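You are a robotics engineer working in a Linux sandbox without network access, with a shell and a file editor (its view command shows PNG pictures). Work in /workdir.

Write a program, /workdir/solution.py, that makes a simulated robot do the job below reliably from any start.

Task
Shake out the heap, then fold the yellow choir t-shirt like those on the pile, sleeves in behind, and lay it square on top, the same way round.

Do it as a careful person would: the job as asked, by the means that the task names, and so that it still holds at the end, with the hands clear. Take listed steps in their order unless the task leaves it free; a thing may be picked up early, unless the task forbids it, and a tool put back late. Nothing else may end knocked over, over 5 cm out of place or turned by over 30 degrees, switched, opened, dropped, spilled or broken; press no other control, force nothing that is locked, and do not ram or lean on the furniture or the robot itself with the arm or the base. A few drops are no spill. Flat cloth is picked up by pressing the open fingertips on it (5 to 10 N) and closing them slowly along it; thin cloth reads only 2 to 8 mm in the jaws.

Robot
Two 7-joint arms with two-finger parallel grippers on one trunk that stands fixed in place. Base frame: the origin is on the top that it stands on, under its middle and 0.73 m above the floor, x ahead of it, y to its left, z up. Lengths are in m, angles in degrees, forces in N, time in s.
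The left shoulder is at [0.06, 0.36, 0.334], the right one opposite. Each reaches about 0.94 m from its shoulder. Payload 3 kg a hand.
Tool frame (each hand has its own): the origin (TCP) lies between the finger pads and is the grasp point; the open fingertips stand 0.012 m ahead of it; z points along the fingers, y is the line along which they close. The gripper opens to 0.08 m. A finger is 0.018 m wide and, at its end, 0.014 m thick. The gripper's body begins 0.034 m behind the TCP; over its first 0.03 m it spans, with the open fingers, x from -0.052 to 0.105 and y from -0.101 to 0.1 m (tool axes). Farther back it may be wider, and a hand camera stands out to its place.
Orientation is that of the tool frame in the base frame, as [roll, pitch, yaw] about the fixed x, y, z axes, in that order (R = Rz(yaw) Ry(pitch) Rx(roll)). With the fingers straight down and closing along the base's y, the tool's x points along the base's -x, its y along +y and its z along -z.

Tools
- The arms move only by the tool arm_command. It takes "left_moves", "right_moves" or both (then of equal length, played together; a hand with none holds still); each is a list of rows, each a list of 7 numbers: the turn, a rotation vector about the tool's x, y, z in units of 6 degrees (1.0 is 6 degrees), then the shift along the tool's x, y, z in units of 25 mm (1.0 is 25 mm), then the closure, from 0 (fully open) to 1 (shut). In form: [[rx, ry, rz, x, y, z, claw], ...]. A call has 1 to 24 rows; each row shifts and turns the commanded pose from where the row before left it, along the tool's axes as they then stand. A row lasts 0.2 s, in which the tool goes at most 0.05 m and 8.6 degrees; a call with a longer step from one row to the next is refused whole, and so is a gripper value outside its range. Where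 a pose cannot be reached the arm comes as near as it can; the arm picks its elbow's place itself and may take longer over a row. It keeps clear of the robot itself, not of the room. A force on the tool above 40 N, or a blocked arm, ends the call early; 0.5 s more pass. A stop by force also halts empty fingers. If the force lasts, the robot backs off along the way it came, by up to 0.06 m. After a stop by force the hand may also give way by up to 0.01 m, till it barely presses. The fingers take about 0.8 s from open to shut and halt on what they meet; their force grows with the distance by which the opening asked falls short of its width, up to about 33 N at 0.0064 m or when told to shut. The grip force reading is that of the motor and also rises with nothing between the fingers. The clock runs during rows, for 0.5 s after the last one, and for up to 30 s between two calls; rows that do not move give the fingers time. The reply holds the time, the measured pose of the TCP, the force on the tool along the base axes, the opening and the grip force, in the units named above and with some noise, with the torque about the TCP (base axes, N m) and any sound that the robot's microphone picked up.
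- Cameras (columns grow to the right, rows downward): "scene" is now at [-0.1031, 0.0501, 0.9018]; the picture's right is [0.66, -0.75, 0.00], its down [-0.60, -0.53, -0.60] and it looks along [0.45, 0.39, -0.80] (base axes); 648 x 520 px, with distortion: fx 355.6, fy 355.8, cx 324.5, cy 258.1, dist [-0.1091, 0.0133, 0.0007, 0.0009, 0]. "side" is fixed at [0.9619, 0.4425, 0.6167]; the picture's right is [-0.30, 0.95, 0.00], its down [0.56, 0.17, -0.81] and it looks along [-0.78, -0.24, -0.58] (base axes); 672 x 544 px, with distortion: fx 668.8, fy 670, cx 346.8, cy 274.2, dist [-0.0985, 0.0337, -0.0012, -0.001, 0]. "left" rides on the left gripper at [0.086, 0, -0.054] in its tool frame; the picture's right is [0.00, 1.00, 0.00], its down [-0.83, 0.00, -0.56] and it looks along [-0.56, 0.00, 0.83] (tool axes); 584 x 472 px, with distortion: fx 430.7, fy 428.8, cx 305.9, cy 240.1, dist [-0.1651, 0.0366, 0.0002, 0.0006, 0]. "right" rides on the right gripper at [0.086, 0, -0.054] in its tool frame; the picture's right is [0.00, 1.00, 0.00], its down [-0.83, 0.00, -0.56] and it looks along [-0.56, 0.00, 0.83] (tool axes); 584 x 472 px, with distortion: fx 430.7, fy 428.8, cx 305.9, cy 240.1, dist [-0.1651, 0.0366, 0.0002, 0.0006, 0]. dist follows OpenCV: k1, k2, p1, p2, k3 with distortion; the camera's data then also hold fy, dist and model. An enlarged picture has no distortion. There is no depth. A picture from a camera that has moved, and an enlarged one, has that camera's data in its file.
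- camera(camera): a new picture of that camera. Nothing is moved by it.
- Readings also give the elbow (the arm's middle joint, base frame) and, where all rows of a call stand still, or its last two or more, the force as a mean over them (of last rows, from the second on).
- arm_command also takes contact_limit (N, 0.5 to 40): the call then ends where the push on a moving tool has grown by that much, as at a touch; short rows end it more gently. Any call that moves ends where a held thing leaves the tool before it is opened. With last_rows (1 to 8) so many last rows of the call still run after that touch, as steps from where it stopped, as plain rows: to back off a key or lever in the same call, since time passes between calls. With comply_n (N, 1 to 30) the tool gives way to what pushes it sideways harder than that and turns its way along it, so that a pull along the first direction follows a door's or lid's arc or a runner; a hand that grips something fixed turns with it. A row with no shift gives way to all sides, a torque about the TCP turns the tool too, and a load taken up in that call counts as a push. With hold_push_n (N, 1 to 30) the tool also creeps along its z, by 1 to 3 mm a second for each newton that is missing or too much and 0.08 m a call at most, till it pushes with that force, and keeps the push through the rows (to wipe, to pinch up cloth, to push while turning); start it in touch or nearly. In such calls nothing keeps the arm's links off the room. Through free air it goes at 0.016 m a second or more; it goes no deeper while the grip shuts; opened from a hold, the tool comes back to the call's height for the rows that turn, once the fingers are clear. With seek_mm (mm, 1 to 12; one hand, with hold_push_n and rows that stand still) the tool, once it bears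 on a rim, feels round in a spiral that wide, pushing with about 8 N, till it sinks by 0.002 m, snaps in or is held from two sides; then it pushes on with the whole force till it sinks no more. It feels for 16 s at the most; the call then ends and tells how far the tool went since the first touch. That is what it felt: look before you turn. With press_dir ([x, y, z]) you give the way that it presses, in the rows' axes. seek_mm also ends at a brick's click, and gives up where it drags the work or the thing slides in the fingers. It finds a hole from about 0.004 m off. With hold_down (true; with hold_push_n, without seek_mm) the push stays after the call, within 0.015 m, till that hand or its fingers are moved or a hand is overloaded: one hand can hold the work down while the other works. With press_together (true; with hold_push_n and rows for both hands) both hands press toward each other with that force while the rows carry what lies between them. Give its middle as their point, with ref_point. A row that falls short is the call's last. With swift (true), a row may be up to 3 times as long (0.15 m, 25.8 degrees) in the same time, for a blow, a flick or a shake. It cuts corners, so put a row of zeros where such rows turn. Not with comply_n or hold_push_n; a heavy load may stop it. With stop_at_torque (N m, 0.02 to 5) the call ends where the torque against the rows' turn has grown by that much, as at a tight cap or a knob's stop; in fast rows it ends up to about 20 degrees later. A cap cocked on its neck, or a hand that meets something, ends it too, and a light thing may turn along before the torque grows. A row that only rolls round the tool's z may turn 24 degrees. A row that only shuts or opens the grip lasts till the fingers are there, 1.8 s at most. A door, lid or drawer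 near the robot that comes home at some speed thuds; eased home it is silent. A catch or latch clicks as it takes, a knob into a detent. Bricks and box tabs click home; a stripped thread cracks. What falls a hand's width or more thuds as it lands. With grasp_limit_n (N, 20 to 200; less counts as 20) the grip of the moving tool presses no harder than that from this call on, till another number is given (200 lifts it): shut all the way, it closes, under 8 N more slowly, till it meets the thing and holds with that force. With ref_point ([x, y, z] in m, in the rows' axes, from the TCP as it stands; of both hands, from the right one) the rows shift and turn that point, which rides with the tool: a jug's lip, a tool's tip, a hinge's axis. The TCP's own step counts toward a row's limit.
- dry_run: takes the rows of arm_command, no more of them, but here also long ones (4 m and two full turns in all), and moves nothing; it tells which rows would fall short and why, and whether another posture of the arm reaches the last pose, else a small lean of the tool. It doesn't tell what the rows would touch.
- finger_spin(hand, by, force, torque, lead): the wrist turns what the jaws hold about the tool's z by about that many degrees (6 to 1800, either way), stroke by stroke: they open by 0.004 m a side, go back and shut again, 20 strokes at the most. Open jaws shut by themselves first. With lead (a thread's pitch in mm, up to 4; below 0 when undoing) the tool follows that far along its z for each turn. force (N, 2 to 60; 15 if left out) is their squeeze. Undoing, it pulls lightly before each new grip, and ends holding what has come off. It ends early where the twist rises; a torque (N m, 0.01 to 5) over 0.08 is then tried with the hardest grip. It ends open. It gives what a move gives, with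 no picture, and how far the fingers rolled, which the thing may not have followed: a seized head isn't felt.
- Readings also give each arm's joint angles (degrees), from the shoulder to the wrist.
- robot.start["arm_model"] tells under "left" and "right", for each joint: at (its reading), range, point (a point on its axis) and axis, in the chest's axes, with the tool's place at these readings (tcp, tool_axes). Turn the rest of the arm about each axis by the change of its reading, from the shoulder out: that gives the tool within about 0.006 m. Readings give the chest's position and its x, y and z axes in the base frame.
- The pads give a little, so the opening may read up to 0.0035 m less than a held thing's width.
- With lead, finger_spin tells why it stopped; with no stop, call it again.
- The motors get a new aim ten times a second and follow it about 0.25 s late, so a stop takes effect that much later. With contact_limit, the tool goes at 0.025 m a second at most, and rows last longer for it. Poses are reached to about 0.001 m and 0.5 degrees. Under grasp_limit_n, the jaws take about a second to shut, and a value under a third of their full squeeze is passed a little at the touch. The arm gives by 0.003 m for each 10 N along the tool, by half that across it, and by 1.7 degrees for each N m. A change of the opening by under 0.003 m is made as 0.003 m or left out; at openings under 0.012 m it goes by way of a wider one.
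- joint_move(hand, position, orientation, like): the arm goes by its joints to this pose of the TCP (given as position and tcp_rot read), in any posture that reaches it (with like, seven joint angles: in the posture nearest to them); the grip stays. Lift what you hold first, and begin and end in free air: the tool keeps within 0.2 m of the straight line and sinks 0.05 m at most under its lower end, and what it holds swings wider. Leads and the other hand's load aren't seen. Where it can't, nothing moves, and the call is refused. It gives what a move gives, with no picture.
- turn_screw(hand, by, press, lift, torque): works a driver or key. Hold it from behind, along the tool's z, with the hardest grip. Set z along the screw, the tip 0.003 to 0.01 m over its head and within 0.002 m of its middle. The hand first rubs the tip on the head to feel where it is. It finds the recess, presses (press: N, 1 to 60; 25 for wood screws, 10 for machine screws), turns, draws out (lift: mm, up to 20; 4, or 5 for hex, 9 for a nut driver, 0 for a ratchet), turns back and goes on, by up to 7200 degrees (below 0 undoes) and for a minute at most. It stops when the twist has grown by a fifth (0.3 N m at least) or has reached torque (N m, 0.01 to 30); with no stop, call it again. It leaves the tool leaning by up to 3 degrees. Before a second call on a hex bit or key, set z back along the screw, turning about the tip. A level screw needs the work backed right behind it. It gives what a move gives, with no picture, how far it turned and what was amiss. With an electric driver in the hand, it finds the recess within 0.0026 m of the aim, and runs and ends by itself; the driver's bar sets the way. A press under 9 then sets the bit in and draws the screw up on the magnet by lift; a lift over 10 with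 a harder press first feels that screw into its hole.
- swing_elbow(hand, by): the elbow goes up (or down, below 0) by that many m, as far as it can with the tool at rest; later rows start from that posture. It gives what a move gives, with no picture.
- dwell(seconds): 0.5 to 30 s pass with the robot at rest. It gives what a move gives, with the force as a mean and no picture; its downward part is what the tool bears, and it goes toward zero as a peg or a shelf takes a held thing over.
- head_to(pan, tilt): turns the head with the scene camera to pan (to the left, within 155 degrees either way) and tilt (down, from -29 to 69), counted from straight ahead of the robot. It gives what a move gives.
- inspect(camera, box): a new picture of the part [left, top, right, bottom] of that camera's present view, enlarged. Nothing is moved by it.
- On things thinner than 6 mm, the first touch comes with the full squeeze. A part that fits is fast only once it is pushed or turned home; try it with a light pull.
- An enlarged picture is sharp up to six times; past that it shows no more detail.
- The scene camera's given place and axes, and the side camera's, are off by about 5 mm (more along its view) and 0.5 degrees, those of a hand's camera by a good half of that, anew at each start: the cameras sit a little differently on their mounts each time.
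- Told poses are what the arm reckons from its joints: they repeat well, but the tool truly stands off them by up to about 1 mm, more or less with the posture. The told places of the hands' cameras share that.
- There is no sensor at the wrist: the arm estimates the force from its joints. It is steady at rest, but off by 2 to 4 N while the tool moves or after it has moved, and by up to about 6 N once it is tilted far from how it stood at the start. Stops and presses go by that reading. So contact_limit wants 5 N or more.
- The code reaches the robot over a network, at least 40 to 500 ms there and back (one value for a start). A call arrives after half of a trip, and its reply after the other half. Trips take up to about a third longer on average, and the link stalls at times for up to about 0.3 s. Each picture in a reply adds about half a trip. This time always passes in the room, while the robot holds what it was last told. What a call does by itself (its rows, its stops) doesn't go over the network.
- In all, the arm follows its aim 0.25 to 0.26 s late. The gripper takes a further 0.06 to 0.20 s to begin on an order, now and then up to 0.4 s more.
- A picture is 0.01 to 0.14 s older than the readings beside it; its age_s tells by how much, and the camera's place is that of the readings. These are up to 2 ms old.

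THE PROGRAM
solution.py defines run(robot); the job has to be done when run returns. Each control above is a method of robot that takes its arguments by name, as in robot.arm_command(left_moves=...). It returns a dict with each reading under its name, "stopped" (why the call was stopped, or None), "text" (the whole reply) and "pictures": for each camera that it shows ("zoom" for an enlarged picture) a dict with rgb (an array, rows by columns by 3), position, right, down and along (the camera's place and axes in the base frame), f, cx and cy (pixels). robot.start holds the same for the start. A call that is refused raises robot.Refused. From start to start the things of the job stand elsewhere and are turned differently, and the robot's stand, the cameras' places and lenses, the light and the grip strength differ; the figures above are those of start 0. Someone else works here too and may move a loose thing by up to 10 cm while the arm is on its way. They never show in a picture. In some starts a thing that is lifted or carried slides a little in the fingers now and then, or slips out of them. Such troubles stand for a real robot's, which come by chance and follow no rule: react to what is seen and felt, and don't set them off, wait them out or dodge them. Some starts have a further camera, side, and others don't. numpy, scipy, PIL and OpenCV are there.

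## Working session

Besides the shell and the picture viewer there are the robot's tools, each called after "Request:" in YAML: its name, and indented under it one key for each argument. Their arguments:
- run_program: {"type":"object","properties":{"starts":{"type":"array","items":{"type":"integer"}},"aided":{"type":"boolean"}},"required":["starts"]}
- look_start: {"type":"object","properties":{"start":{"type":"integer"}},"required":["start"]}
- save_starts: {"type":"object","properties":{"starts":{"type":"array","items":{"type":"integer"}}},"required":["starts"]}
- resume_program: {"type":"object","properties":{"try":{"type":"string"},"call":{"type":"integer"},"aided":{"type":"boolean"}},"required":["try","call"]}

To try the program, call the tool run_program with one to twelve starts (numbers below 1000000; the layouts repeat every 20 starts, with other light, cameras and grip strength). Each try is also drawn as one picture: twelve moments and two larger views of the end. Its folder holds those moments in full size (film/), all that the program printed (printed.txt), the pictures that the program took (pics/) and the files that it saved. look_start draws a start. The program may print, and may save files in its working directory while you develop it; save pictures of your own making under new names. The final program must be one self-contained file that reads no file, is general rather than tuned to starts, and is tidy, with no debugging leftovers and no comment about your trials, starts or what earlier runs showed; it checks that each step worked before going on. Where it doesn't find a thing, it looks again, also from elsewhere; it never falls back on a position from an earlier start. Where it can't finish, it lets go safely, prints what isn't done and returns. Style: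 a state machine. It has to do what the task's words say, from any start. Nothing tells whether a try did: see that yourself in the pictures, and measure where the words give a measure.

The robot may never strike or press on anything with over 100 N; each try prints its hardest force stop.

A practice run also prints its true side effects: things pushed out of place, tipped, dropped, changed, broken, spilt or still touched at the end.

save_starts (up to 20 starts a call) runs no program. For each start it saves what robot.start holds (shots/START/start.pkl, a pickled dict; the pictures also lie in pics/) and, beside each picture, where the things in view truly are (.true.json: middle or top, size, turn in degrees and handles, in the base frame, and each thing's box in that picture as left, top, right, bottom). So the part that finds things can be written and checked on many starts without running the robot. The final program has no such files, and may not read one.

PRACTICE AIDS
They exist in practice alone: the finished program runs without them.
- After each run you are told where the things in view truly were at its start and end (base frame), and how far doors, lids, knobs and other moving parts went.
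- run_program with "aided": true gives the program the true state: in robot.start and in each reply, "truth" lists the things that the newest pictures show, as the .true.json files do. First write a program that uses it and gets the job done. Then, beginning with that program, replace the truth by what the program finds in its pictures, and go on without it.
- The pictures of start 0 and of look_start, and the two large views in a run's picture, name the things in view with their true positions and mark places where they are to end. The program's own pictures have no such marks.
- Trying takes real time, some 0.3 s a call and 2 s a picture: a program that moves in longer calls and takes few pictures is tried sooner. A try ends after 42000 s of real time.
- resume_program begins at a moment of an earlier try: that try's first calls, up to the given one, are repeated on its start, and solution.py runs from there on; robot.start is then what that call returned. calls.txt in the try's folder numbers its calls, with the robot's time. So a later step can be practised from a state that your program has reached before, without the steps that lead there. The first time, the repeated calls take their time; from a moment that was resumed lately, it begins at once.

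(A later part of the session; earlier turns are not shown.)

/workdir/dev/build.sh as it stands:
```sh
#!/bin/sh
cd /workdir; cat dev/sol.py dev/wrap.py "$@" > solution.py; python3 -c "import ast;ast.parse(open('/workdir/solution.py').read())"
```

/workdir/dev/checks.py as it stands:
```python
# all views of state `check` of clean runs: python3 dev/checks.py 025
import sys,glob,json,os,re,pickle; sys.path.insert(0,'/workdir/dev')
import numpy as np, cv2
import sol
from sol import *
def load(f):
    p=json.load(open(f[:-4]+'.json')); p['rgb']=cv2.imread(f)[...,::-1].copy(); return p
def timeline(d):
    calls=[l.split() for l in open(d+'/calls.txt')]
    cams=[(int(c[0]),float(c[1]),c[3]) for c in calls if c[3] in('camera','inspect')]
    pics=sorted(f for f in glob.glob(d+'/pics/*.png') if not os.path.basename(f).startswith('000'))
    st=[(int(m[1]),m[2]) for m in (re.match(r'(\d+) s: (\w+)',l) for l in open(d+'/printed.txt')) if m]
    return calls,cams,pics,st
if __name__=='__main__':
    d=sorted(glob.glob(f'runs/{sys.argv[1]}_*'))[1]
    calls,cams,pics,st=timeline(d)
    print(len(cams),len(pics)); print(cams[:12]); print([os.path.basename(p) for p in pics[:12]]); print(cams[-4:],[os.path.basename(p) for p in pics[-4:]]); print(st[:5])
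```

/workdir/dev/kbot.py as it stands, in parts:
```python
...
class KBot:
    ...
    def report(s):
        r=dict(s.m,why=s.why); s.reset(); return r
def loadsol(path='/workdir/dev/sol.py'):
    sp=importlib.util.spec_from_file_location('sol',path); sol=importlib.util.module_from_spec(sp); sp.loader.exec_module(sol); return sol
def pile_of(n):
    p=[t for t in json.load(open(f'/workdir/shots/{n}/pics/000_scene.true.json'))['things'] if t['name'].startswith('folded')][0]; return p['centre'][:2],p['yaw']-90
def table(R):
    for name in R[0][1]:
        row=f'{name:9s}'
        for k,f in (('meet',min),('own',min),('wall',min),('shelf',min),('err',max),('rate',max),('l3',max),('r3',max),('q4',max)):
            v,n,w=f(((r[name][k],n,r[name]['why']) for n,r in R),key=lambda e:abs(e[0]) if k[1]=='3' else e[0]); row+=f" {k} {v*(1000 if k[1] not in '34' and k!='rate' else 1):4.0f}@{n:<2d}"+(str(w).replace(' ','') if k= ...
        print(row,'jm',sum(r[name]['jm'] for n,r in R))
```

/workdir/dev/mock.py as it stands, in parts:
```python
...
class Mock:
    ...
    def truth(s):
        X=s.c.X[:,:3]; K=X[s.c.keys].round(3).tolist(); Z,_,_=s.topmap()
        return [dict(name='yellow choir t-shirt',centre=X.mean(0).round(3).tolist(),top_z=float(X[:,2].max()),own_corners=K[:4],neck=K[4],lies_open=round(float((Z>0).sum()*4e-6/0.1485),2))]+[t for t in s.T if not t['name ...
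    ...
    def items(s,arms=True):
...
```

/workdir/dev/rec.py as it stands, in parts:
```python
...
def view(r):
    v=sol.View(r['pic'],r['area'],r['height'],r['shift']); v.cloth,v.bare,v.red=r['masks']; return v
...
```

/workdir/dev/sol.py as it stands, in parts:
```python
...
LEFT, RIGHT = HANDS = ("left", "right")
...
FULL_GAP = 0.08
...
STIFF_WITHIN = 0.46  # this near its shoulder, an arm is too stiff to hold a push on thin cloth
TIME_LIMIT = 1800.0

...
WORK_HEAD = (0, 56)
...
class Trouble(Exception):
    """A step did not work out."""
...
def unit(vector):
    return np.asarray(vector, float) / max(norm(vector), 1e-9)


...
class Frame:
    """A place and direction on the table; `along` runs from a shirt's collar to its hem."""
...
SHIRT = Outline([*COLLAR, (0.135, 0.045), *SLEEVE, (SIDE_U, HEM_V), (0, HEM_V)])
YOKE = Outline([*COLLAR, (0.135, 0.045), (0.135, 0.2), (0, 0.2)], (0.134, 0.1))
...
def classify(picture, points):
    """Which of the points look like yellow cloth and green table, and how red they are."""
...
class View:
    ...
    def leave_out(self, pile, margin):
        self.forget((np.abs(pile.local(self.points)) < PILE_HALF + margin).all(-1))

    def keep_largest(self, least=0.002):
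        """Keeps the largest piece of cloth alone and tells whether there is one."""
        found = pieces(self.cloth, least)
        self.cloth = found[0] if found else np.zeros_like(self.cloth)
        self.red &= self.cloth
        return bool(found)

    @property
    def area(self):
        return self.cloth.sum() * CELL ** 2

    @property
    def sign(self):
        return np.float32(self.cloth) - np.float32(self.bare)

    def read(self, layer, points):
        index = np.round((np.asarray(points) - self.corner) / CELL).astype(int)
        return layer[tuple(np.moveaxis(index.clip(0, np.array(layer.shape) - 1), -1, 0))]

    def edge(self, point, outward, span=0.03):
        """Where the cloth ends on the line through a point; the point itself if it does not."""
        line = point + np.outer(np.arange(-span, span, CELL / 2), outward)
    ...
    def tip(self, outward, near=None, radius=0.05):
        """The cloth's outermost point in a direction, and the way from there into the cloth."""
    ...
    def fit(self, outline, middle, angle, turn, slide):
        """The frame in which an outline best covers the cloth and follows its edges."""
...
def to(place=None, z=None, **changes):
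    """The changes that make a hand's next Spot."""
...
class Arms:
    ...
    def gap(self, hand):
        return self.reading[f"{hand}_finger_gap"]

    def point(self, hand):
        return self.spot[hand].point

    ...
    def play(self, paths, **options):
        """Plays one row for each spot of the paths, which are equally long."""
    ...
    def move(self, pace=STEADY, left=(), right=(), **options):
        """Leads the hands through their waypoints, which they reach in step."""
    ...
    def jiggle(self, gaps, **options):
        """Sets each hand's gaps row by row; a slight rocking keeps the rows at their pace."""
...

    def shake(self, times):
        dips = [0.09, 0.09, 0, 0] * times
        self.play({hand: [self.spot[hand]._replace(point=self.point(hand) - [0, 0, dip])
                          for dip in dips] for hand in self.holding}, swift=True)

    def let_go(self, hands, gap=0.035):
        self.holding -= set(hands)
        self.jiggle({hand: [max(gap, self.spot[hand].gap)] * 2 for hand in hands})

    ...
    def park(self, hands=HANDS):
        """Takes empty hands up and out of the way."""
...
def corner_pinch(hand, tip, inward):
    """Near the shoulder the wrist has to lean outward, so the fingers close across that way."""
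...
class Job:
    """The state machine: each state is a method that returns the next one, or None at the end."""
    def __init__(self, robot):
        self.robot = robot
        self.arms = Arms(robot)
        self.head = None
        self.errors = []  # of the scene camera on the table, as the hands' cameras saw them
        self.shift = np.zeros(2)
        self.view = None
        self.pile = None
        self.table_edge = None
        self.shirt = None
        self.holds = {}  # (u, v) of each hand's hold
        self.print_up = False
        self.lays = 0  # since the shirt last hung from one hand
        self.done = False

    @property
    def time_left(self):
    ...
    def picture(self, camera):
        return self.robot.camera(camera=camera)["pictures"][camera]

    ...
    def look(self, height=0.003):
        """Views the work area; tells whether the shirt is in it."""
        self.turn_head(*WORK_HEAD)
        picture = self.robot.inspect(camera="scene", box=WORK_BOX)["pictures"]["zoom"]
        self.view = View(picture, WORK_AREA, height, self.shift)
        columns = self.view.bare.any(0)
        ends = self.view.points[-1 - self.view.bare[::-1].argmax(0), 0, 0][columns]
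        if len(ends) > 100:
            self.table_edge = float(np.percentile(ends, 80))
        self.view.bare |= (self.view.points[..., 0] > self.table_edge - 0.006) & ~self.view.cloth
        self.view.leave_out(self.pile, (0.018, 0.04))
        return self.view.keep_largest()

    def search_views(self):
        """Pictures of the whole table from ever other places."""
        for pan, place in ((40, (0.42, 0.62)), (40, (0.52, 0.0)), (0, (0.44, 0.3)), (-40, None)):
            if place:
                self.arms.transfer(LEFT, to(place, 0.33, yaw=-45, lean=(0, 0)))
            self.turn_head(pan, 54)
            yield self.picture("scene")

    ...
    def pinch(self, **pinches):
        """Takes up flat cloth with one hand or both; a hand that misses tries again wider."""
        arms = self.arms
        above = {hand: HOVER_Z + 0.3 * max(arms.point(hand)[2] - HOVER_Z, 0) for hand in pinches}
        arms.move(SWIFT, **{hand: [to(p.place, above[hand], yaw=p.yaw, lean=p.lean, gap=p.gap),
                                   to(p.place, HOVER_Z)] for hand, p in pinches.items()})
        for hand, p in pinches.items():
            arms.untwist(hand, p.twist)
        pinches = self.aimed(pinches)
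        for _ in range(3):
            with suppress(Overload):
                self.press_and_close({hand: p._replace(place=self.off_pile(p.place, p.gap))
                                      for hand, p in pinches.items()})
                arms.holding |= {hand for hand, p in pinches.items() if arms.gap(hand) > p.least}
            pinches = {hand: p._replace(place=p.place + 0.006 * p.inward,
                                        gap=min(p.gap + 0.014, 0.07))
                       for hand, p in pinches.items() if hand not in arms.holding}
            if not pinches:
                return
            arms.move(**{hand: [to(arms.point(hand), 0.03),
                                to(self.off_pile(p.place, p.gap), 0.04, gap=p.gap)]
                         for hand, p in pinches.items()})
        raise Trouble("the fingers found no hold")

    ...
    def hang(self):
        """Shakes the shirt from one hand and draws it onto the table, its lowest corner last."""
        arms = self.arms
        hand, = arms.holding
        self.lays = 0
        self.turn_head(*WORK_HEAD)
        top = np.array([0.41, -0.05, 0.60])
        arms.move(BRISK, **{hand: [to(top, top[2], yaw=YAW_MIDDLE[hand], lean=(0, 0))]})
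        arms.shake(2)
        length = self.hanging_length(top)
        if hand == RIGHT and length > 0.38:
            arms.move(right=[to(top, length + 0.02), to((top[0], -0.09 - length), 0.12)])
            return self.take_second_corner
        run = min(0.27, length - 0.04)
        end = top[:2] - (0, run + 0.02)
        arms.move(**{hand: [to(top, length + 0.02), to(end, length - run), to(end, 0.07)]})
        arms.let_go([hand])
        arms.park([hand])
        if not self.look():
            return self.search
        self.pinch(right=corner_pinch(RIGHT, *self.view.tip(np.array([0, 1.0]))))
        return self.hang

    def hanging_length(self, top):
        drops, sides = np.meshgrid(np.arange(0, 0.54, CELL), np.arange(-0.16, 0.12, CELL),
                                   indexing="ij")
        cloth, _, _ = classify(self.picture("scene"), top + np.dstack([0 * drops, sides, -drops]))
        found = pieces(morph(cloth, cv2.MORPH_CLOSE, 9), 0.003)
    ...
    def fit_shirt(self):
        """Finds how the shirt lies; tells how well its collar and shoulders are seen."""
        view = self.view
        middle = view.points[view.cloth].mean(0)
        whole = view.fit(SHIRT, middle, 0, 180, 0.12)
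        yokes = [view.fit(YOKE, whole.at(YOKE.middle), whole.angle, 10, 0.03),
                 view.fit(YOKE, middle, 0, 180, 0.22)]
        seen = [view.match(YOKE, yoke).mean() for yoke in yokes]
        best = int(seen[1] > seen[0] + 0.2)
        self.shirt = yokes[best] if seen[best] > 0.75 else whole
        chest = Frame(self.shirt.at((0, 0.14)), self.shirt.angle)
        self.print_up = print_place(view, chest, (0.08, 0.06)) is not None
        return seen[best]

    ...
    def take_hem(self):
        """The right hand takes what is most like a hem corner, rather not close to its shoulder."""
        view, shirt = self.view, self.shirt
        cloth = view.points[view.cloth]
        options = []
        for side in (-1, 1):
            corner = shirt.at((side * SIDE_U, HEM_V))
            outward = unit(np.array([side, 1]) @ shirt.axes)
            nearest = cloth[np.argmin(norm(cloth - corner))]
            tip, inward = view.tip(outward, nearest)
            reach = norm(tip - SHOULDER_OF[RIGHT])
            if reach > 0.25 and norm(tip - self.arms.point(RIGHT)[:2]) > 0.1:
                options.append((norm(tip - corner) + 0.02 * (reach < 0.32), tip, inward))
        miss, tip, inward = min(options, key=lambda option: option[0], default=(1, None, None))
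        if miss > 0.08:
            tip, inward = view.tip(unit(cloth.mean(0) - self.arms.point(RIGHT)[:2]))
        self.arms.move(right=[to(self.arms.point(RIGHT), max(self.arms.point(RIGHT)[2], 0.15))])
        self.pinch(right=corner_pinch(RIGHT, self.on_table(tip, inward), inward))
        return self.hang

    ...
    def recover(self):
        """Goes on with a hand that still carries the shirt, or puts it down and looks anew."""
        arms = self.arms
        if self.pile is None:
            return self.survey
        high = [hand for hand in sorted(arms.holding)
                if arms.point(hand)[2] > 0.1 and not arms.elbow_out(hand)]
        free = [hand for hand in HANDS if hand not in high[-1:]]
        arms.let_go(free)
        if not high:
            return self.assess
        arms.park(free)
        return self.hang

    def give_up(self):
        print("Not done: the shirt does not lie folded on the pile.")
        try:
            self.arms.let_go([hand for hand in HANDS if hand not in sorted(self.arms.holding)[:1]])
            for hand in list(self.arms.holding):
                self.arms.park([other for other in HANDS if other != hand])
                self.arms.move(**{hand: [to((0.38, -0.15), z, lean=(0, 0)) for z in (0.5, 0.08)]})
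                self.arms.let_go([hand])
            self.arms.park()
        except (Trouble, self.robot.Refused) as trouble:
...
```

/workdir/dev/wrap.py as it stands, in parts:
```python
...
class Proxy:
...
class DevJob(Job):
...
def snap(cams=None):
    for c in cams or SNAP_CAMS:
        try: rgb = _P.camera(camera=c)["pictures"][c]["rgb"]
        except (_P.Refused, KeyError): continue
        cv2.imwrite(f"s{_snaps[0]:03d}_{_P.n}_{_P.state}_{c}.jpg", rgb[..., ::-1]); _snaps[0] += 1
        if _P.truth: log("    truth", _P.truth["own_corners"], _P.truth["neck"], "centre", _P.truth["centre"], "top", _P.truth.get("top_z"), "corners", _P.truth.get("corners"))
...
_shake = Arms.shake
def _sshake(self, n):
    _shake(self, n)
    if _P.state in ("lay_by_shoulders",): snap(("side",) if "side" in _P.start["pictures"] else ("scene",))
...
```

```bash
cd /workdir && python3 - <<'E'
s=open('dev/sol.py').read()
R=[
('''        self.lays = 0  # since the shirt last hung from one hand
''','''        self.lays = 0  # since the shirt last hung from one hand
        self.misses = 0  # troubles since the last good pinch
        self.snagged = None  # the open hand from which the shirt still hangs
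'''),
('''        self.view.leave_out(self.pile, (0.018, 0.04))
        return self.view.keep_largest()
''','''        self.view.leave_out(self.pile, (0.018, 0.04))
        if not self.view.keep_largest():
            return False
        for hand in set(HANDS) - self.arms.holding:
            below = np.linspace(self.arms.point(hand), np.r_[self.view.middle, 0], 40)[None, 3:16]
            if classify(picture, below)[0].mean() > 0.4:
                self.snagged = hand
                raise Trouble("the shirt still hangs on an open finger")
        return True
'''),
('''    @property
    def sign(self):
''','''    @property
    def middle(self):
        return self.points[self.cloth].mean(0)

    @property
    def sign(self):
'''),
('''            if not pinches:
                return
''','''            if not pinches:
                self.misses = 0
                return
'''),
('''        arms = self.arms
        place = self.view.points[self.view.cloth].mean(0)
        arms.park([RIGHT])
''','''        arms, place = self.arms, self.view.middle
        if place[1] < LEFT_REACH_Y:
            return self.take_end
        arms.park([RIGHT])
'''),
('''TIME_LIMIT = 1800.0''','''LEFT_REACH_Y = -0.2  # farther right, the left arm would meet the parked right one
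TIME_LIMIT = 1800.0'''),
('''        arms.let_go([hand])
        arms.park([hand])
        if not self.look():
            return self.search
        self.pinch(right=corner_pinch(RIGHT, *self.view.tip(np.array([0, 1.0]))))
        return self.hang
''','''        arms.let_go([hand])
        return self.take_end

    def take_end(self):
        """The right hand takes the end of the shirt that lies farthest to the left."""
        self.arms.park()
        if not self.look():
            return self.search
        self.pinch(right=corner_pinch(RIGHT, *self.view.tip(np.array([0, 1.0]))))
        return self.hang
'''),
('''        middle = view.points[view.cloth].mean(0)
        whole = view.fit(SHIRT, middle, 0, 180, 0.12)
''','''        whole = view.fit(SHIRT, view.middle, 0, 180, 0.12)
'''),
("view.fit(YOKE, middle, 0, 180, 0.22)]","view.fit(YOKE, view.middle, 0, 180, 0.22)]"),
("view.tip(unit(cloth.mean(0) - self.arms.point(RIGHT)[:2]))","view.tip(unit(view.middle - self.arms.point(RIGHT)[:2]))"),
('''        """Goes on with a hand that still carries the shirt, or puts it down and looks anew."""
        arms = self.arms
        if self.pile is None:
            return self.survey
''','''        """Goes on with a hand that still carries the shirt, or tries anew, each time another way."""
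        arms = self.arms
        self.misses += 1
        if self.pile is None:
            return self.survey
        if self.snagged:
            return self.shake_off
'''),
('''        if not high:
            return self.assess
        arms.park(free)
        return self.hang
''','''        if not high:
            return (self.search, self.assess, self.take_end)[self.misses % 3]
        arms.park(free)
        return self.hang

    def shake_off(self):
        """Frees an open hand of the shirt, low over the middle of the table."""
        arms, hand, self.snagged = self.arms, self.snagged, None
        arms.let_go(HANDS)
        arms.park()
        arms.move(**{hand: [to((0.38, -0.2), 0.25, gap=FULL_GAP)]})
        arms.shake(2, [hand])
        return self.assess
'''),
('''    def shake(self, times):
        dips = [0.09, 0.09, 0, 0] * times
        self.play({hand: [self.spot[hand]._replace(point=self.point(hand) - [0, 0, dip])
                          for dip in dips] for hand in self.holding}, swift=True)
''','''    def shake(self, times, hands=()):
        dips = [0.09, 0.09, 0, 0] * times
        self.play({hand: [self.spot[hand]._replace(point=self.point(hand) - [0, 0, dip])
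                          for dip in dips] for hand in hands or self.holding}, swift=True)
'''),
]
for a,b in R:
    assert s.count(a)==1,a
    s=s.replace(a,b)
open('dev/sol.py','w').write(s)
w=open('dev/wrap.py').read().replace("def _sshake(self, n):\n    _shake(self, n)","def _sshake(self, n, *a):\n    _shake(self, n, *a)"); open('dev/wrap.py','w').write(w)
E
cat > dev/extra.py <<'E'
def run(robot):
    global _P
    _P = Proxy(robot); _P.state = "exp"
    job = DevJob(_P); job.pile = Frame((0.328, 0.174), 18); job.head = WORK_HEAD; job.table_edge = 0.545; a = job.arms
    def look(tag):
        _P.state = tag; snap(("scene", "right", "side")); print(tag, a.gap(RIGHT), a.reading["right_contact_force"], a.reading["right_grasp_force"], _P.truth and _P.truth.get("top_z"))
    def free():
        return _P.truth and _P.truth.get("top_z", 1) < 0.13
    look("held")
    a.let_go([RIGHT]); look("open35")
    a.park()
    try: job.look(); print("no snag"); return
    except Trouble as e: print(e, job.snagged)
    look("parked")
    a.move(right=[to((0.38, -0.2), 0.25)]); look("middle")
    a.let_go([RIGHT], FULL_GAP); look("open80")
    if free(): return
    a.shake(2, [RIGHT]); look("shaken")
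    if free(): return
    a.move(right=[to((0.38, -0.2), 0.42)]); a.shake(3, [RIGHT]); look("shakenhigh")
    if free(): return
    a.jiggle({RIGHT: [0.04, 0.01, 0.01, 0.01, 0.08, 0.08, 0.08]}); a.shake(1, [RIGHT]); look("pumped")
E
sh dev/build.sh dev/extra.py && python3 dev/hems.py 026 83 84 85 && cp dev/v.png dev/v2.png
```

```text
(no output)
```

Request:
resume_program:
  try: "runs/026_start87"
  call: 69
  aided: true

```text
start 87: the program ran to its end; ended at 121 s after 21 calls; force stops 0; side effects: none; picture: runs/027_start87/film.png
truly, at the start (base frame, m): yellow choir t-shirt middle [0.428, 0.459, 0.03], its own corners (two of the hem, then the upper outer ends) [[0.418, 0.428, 0.002], [0.406, 0.486, 0.002], [0.417, 0.57, 0.001], [0.477, 0.423, 0.001]], the middle of its top edge [0.435, 0.477, 0.051], 19% lying open; folded choir t-shirt middle [0.328, 0.174, 0.037], turned 108.0 degrees; folded choir t-shirt middle [0.327, 0.171, 0.016], turned 107.0 degrees; shirt board middle [0.329, 0.173, 0.003], turned 108.0 degrees
truly, at the end (base frame, m): yellow choir t-shirt middle [0.403, -0.278, 0.019], its own corners (two of the hem, then the upper outer ends) [[0.444, -0.315, 0.002], [0.352, -0.311, 0.002], [0.38, -0.326, 0.021], [0.448, -0.299, 0.022]], the middle of its top edge [0.42, -0.175, 0.038], 34% lying open; folded choir t-shirt middle [0.328, 0.174, 0.037], turned 108.0 degrees; folded choir t-shirt middle [0.327, 0.171, 0.016], turned 107.0 degrees; shirt board middle [0.329, 0.173, 0.003], turned 108.0 degrees
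held 0.0022 [-1.4, 1.0, 0.5] 29.3 0.091
open35 0.0351 [-1.7, 0.7, 1.0] 0.2 0.083
the shirt still hangs on an open finger right
parked 0.0351 [-1.4, -0.2, -0.4] 0.1 0.259
middle 0.0351 [-1.7, 0.2, -0.2] 0.0 0.257
open80 0.0799 [-2.1, 0.4, 0.2] 0.0 0.063
```

```bash
cd /workdir && python3 - <<'E'
import glob,cv2,numpy as np,os
T=[]
for cam in ('scene','right'):
    row=[]
    for f in sorted(glob.glob(f'runs/027_start87/s0*_{cam}.jpg')):
        im=cv2.imread(f); im=im[150:450,280:648] if cam=='scene' else im
        im=cv2.convertScaleAbs(im,alpha=220/np.percentile(im.max(2),97)); im=cv2.resize(im,(390,315)); cv2.putText(im,os.path.basename(f)[:-4],(4,18),0,0.55,(255,255,255),2); row.append(im)
    T.append(np.hstack(row))
cv2.imwrite('dev/v.png',np.vstack(T))
E
```

```text
(no output)
```

View /workdir/dev/v.png

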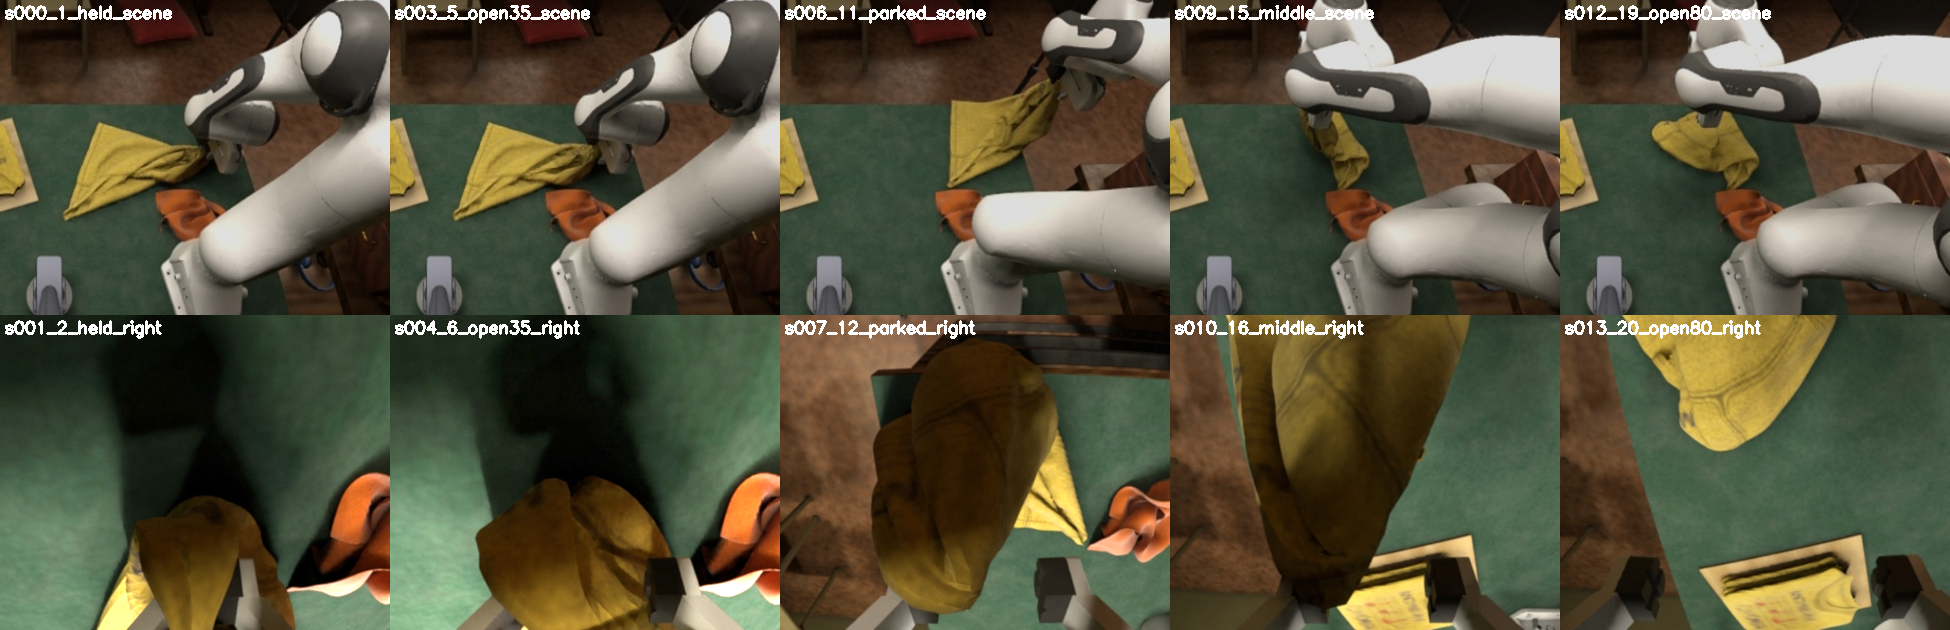

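View /workdir/dev/v2.png

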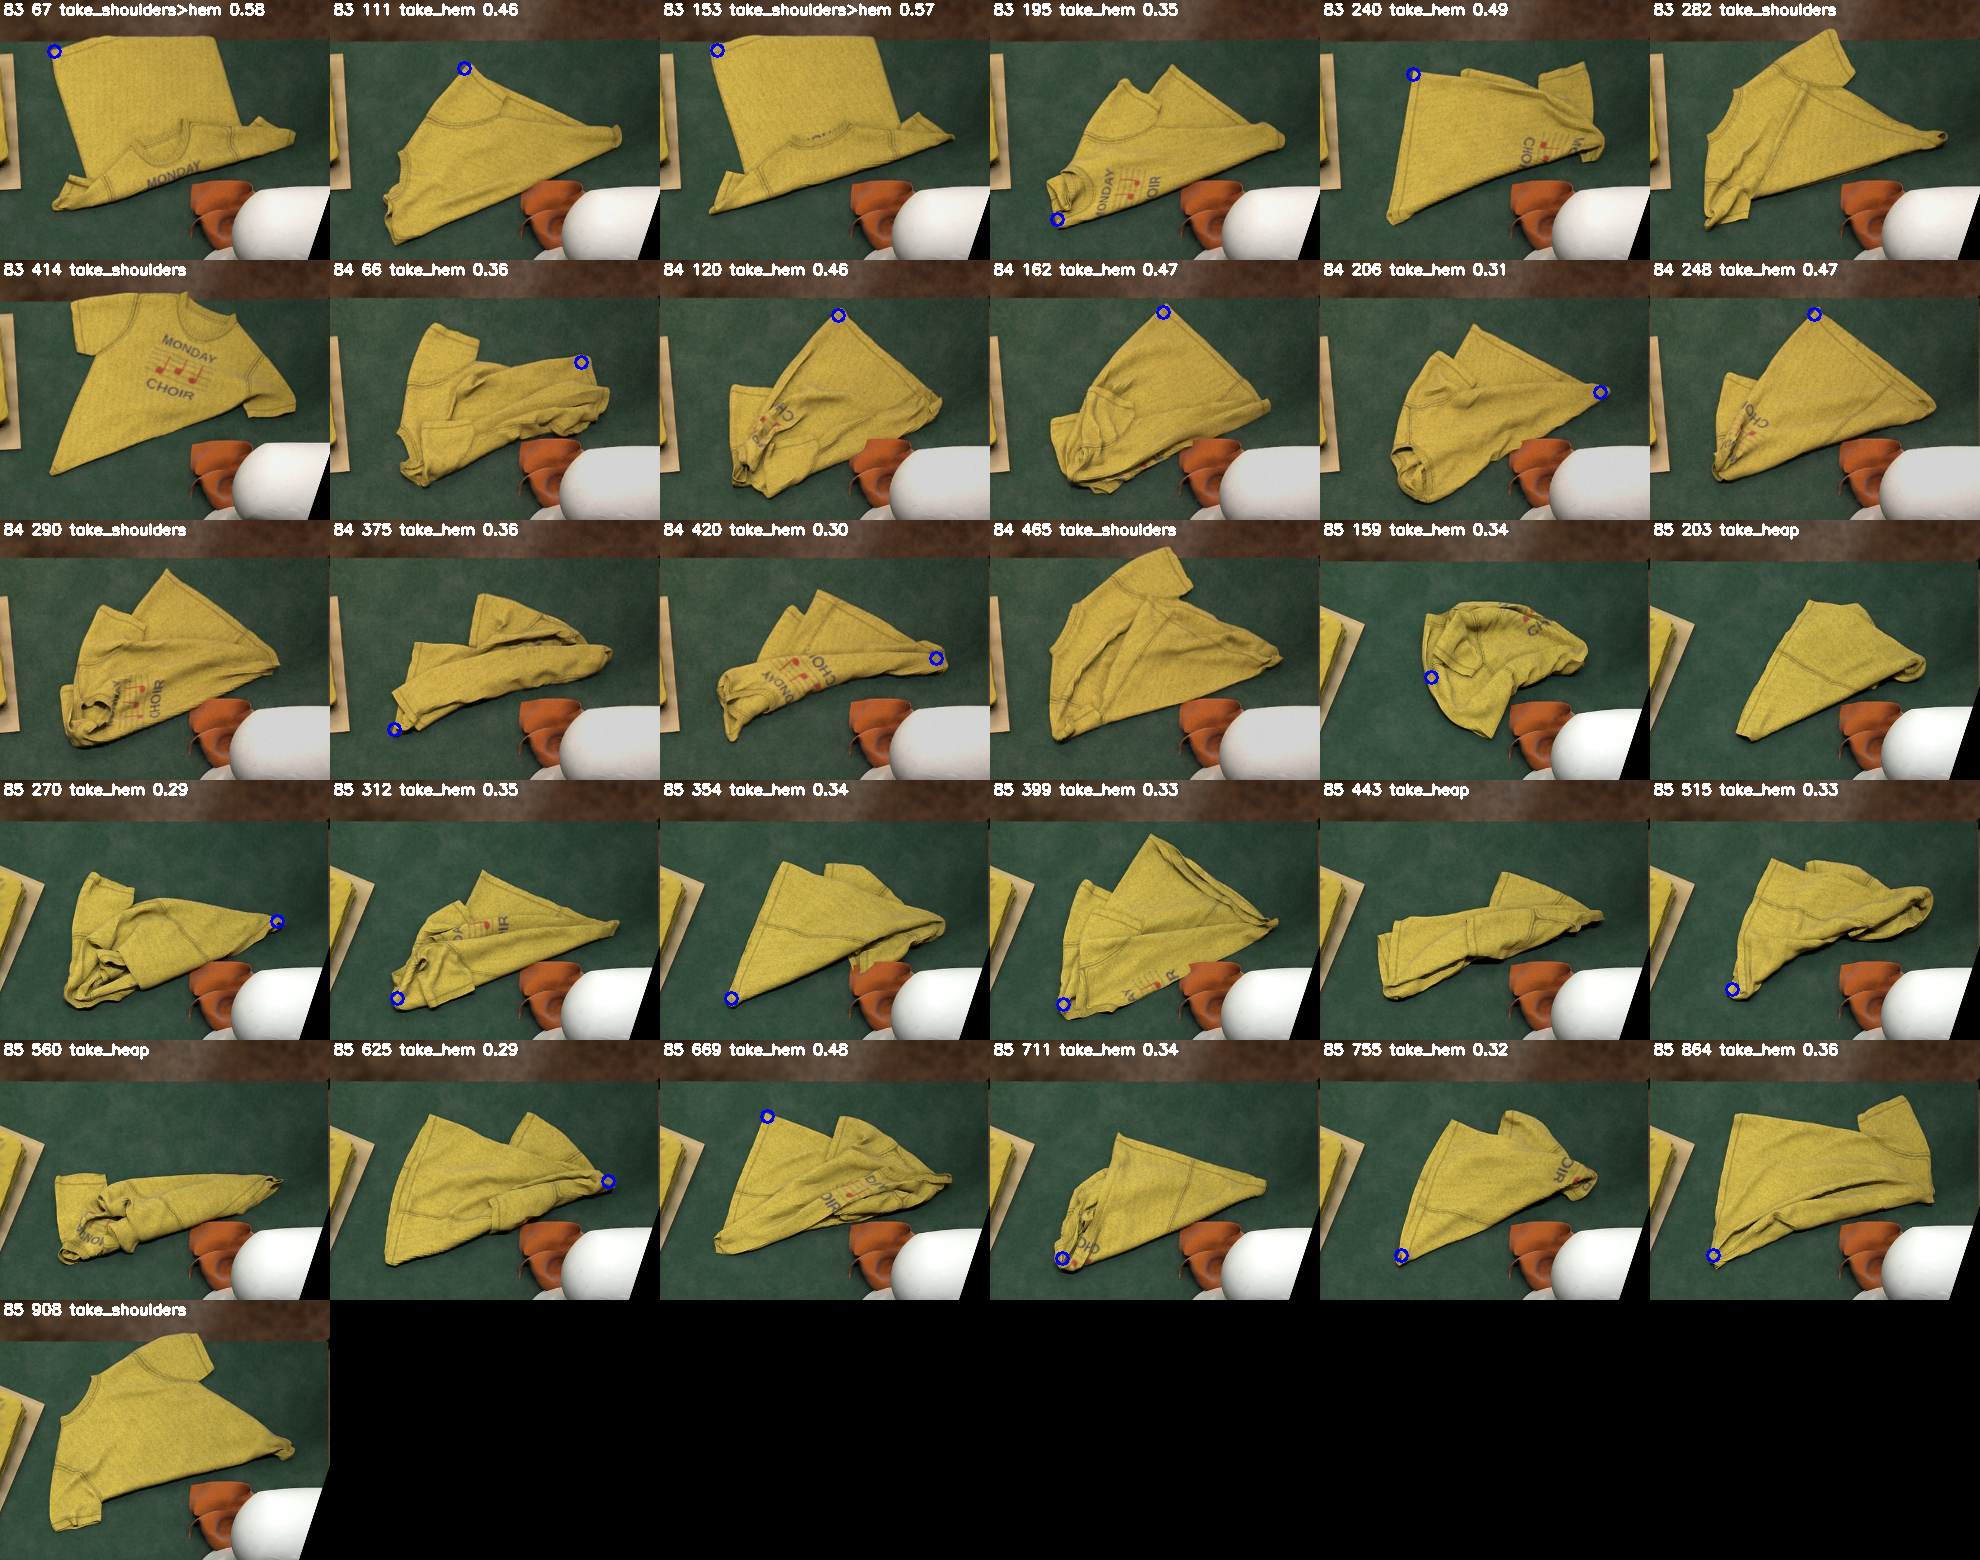

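```bash
cd /workdir && python3 - <<'E'
s=open('dev/sol.py').read()
a='''        arms.move(**{hand: [to((0.38, -0.2), 0.25, gap=FULL_GAP)]})
        arms.shake(2, [hand])
'''
b='''        arms.move(**{hand: [to((0.38, -0.17), 0.2, gap=0.035)]})
        arms.let_go([hand], FULL_GAP)
        arms.shake(1, [hand])
'''
assert s.count(a)==1; s=s.replace(a,b); open('dev/sol.py','w').write(s)
E
awk 'length>100 {print FNR": "length}' dev/sol.py
cat > /tmp/fail.py <<'E'
import sys; sys.path.insert(0,'/workdir/dev')
from checks2 import *
from kbot import loadsol, pile_of, KBot
m=loadsol()
def zoom(n,t):
    calls,cams,pics,st=timeline(f'runs/026_start{n}'); return load([f for c,f in zip(cams,pics) if abs(c[1]-t)<0.2][0])
def go(n,pics,steps,fail=False):
    b=KBot(n%20); b.head_to=lambda **k:None; q=list(pics)
    b.inspect=lambda **k:{'pictures':{'zoom':q.pop(0) if len(q)>1 else q[0]}}
    j=m.Job(b); j.pile=m.Frame(*pile_of(n%20)); j.arms.park(); b.report()
    def pinch(**p):
        print('   pinch',{h:x.place.round(3) for h,x in p.items()})
        if fail: raise m.Trouble('miss')
    j.pinch=pinch; j.search_views=lambda:iter([q[0]]); state=j.assess
    for _ in range(steps):
        name=state.__name__
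        try: state=state()
        except m.Trouble as e: print('   T',e); state=j.recover
        r=b.report(); print(n,name,'->',state.__name__,{k:round(float(r[k]),3) for k in('meet','own','err') if r and k in r})
go(82,[zoom(82,73.0)],3)
go(87,[zoom(87,114.0),zoom(82,73.0)],6)
print('always missing'); go(82,[zoom(82,73.0)],12,True)
E
timeout 300 python3 /tmp/fail.py 2>&1 | cut -c1-160; sh dev/build.sh && timeout 270 python3 dev/mrun.py "[(2,0),(7,0)]" "dict(limit=130)" 2>&1 | cut -c1-300 | tail -12
```

```text
1221: 101
82 assess -> take_heap {'meet': 9.0, 'own': 9.0, 'err': 0.0}
82 take_heap -> take_end {'meet': 9.0, 'own': 9.0, 'err': 0.0}
   pinch {'right': array([ 0.388, -0.165])}
82 take_end -> hang {'meet': 9.0, 'own': 9.0, 'err': 0.0}
   T the shirt still hangs on an open finger
87 assess -> recover {'meet': 9.0, 'own': 9.0, 'err': 0.0}
87 recover -> shake_off {'meet': 9.0, 'own': 9.0, 'err': 0.0}
87 shake_off -> assess {'meet': 0.278, 'own': 0.139, 'err': 0.0}
87 assess -> take_heap {'meet': 0.278, 'own': 0.157, 'err': 0.0}
87 take_heap -> take_end {'meet': 9.0, 'own': 9.0, 'err': 0.0}
   pinch {'right': array([ 0.388, -0.165])}
87 take_end -> hang {'meet': 9.0, 'own': 9.0, 'err': 0.0}
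always missing
82 assess -> take_heap {'meet': 9.0, 'own': 9.0, 'err': 0.0}
82 take_heap -> take_end {'meet': 9.0, 'own': 9.0, 'err': 0.0}
   pinch {'right': array([ 0.388, -0.165])}
   T miss
82 take_end -> recover {'meet': 9.0, 'own': 9.0, 'err': 0.0}
82 recover -> assess {'meet': 0.471, 'own': 0.193, 'err': 0.0}
82 assess -> take_heap {'meet': 9.0, 'own': 9.0, 'err': 0.0}
82 take_heap -> take_end {'meet': 9.0, 'own': 9.0, 'err': 0.0}
   pinch {'right': array([ 0.388, -0.165])}
   T miss
82 take_end -> recover {'meet': 9.0, 'own': 9.0, 'err': 0.0}
82 recover -> take_end {'meet': 0.471, 'own': 0.193, 'err': 0.0}
   pinch {'right': array([ 0.388, -0.165])}
   T miss
82 take_end -> recover {'meet': 9.0, 'own': 9.0, 'err': 0.0}
82 recover -> search {'meet': 0.471, 'own': 0.193, 'err': 0.0}
82 search -> take_heap {'meet': 9.0, 'own': 9.0, 'err': 0.0}
82 take_heap -> take_end {'meet': 9.0, 'own': 9.0, 'err': 0.0}
--- 2,0 t=133 real=85 L368 W417 e-24,-579,115,-352 c-286 h0
survey take_heap hang take_end hang take_second_corner spread choose_holds assess take_heap take_end hang take_end hang take_second_corner spread choose_holds assess
Not done: the shirt does not lie folded on the pile.

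--- 7,0 t=149 real=106 L236 W200 e-70,-344,-63,-333 c-345 h19
survey take_heap hang take_end hang take_second_corner spread choose_holds assess take_hem hang take_second_corner spread choose_holds assess take_hem hang take_second_corner
Not done: the shirt does not lie folded on the pile.
```

```bash
cd /workdir && sed -i 's/^TRUE={/TRUE={80:(.306,.204,5),81:(.349,.22,8),82:(.319,.236,-5),83:(.376,.177,4),84:(.32,.184,6),85:(.333,.164,-22),86:(.358,.227,10),87:(.328,.174,18),88:(.335,.221,8),89:(.344,.186,9),90:(.298,.225,3),96:(.326,.176,-12),/' dev/checks2.py && python3 dev/checks2.py 026 | cut -c1-150
```

```text
80 185.6 OK  out cm2 0.0 notes [-12.  32.] over u-,u+,v-,v+ [10.  3. -1. 10.] pile err [ 4. -3.] 6.0
81 223.2 OK  out cm2 0.0 notes [-8. 30.] over u-,u+,v-,v+ [ 0.  6. 10. -1.] pile err [-2.  0.] 9.0
83 568.4 OK  out cm2 0.0 notes [-5. 38.] over u-,u+,v-,v+ [-0.  4. -6.  8.] pile err [ 0. -5.] 4.5
84 572.5 OK  out cm2 0.0 notes [-8. 30.] over u-,u+,v-,v+ [4. 2. 5. 0.] pile err [4. 3.] 6.5
85 1009.7 OK  out cm2 0.0 notes [-1. 38.] over u-,u+,v-,v+ [ 3. 11. -3. 14.] pile err [-1. -3.] -21.5
86 207.3 OK  out cm2 0.0 notes [-4. 33.] over u-,u+,v-,v+ [5. 3. 2. 7.] pile err [2. 1.] 10.5
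88 201.8 OK  out cm2 0.0 notes [-4. 26.] over u-,u+,v-,v+ [ 2. -4. 17.  6.] pile err [-1.  2.] 9.5
89 184.9 OK  out cm2 0.0 notes [-8. 36.] over u-,u+,v-,v+ [5. 4. 1. 8.] pile err [4. 1.] 8.0
90 229.0 OK  out cm2 0.0 notes [-9. 29.] over u-,u+,v-,v+ [ 6.  4. -5. -3.] pile err [ 2. -1.] 4.0
96 354.5 OK  out cm2 0.0 notes [-4. 24.] over u-,u+,v-,v+ [ 1.  5. 15.  1.] pile err [1. 2.] -11.0
```

View /workdir/dev/v.png

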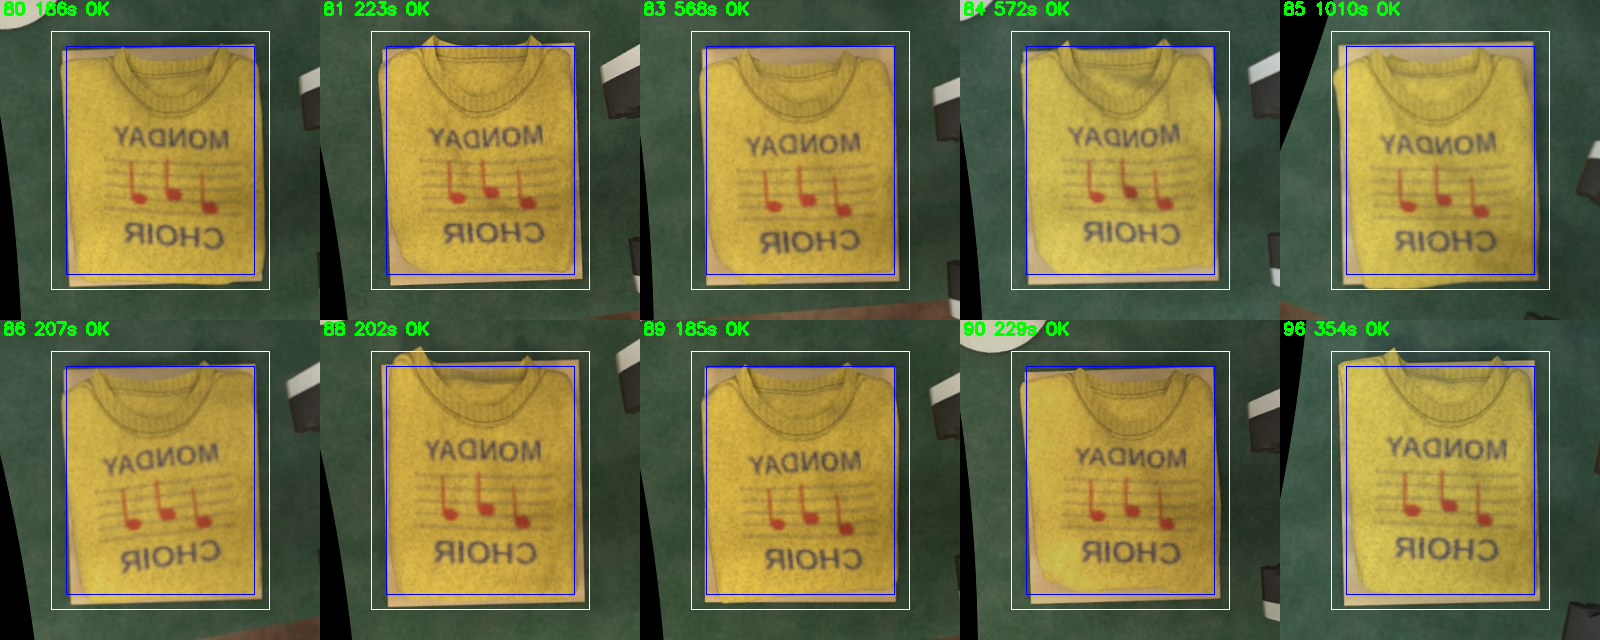

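```bash
cd /workdir && sed -i 's/"""Goes on with a hand that still carries the shirt, or tries anew, each time another way."""/"""Goes on with a hand that still carries the shirt, or tries anew in another way."""/' dev/sol.py && awk 'length>100' dev/sol.py | wc -l && cp dev/sol.py dev/sol_028.py && cp dev/sol.py solution.py && python3 -c "import solution" && grep -c "DevJob\|pickle\|open(" solution.py
```

```text
0
0
```

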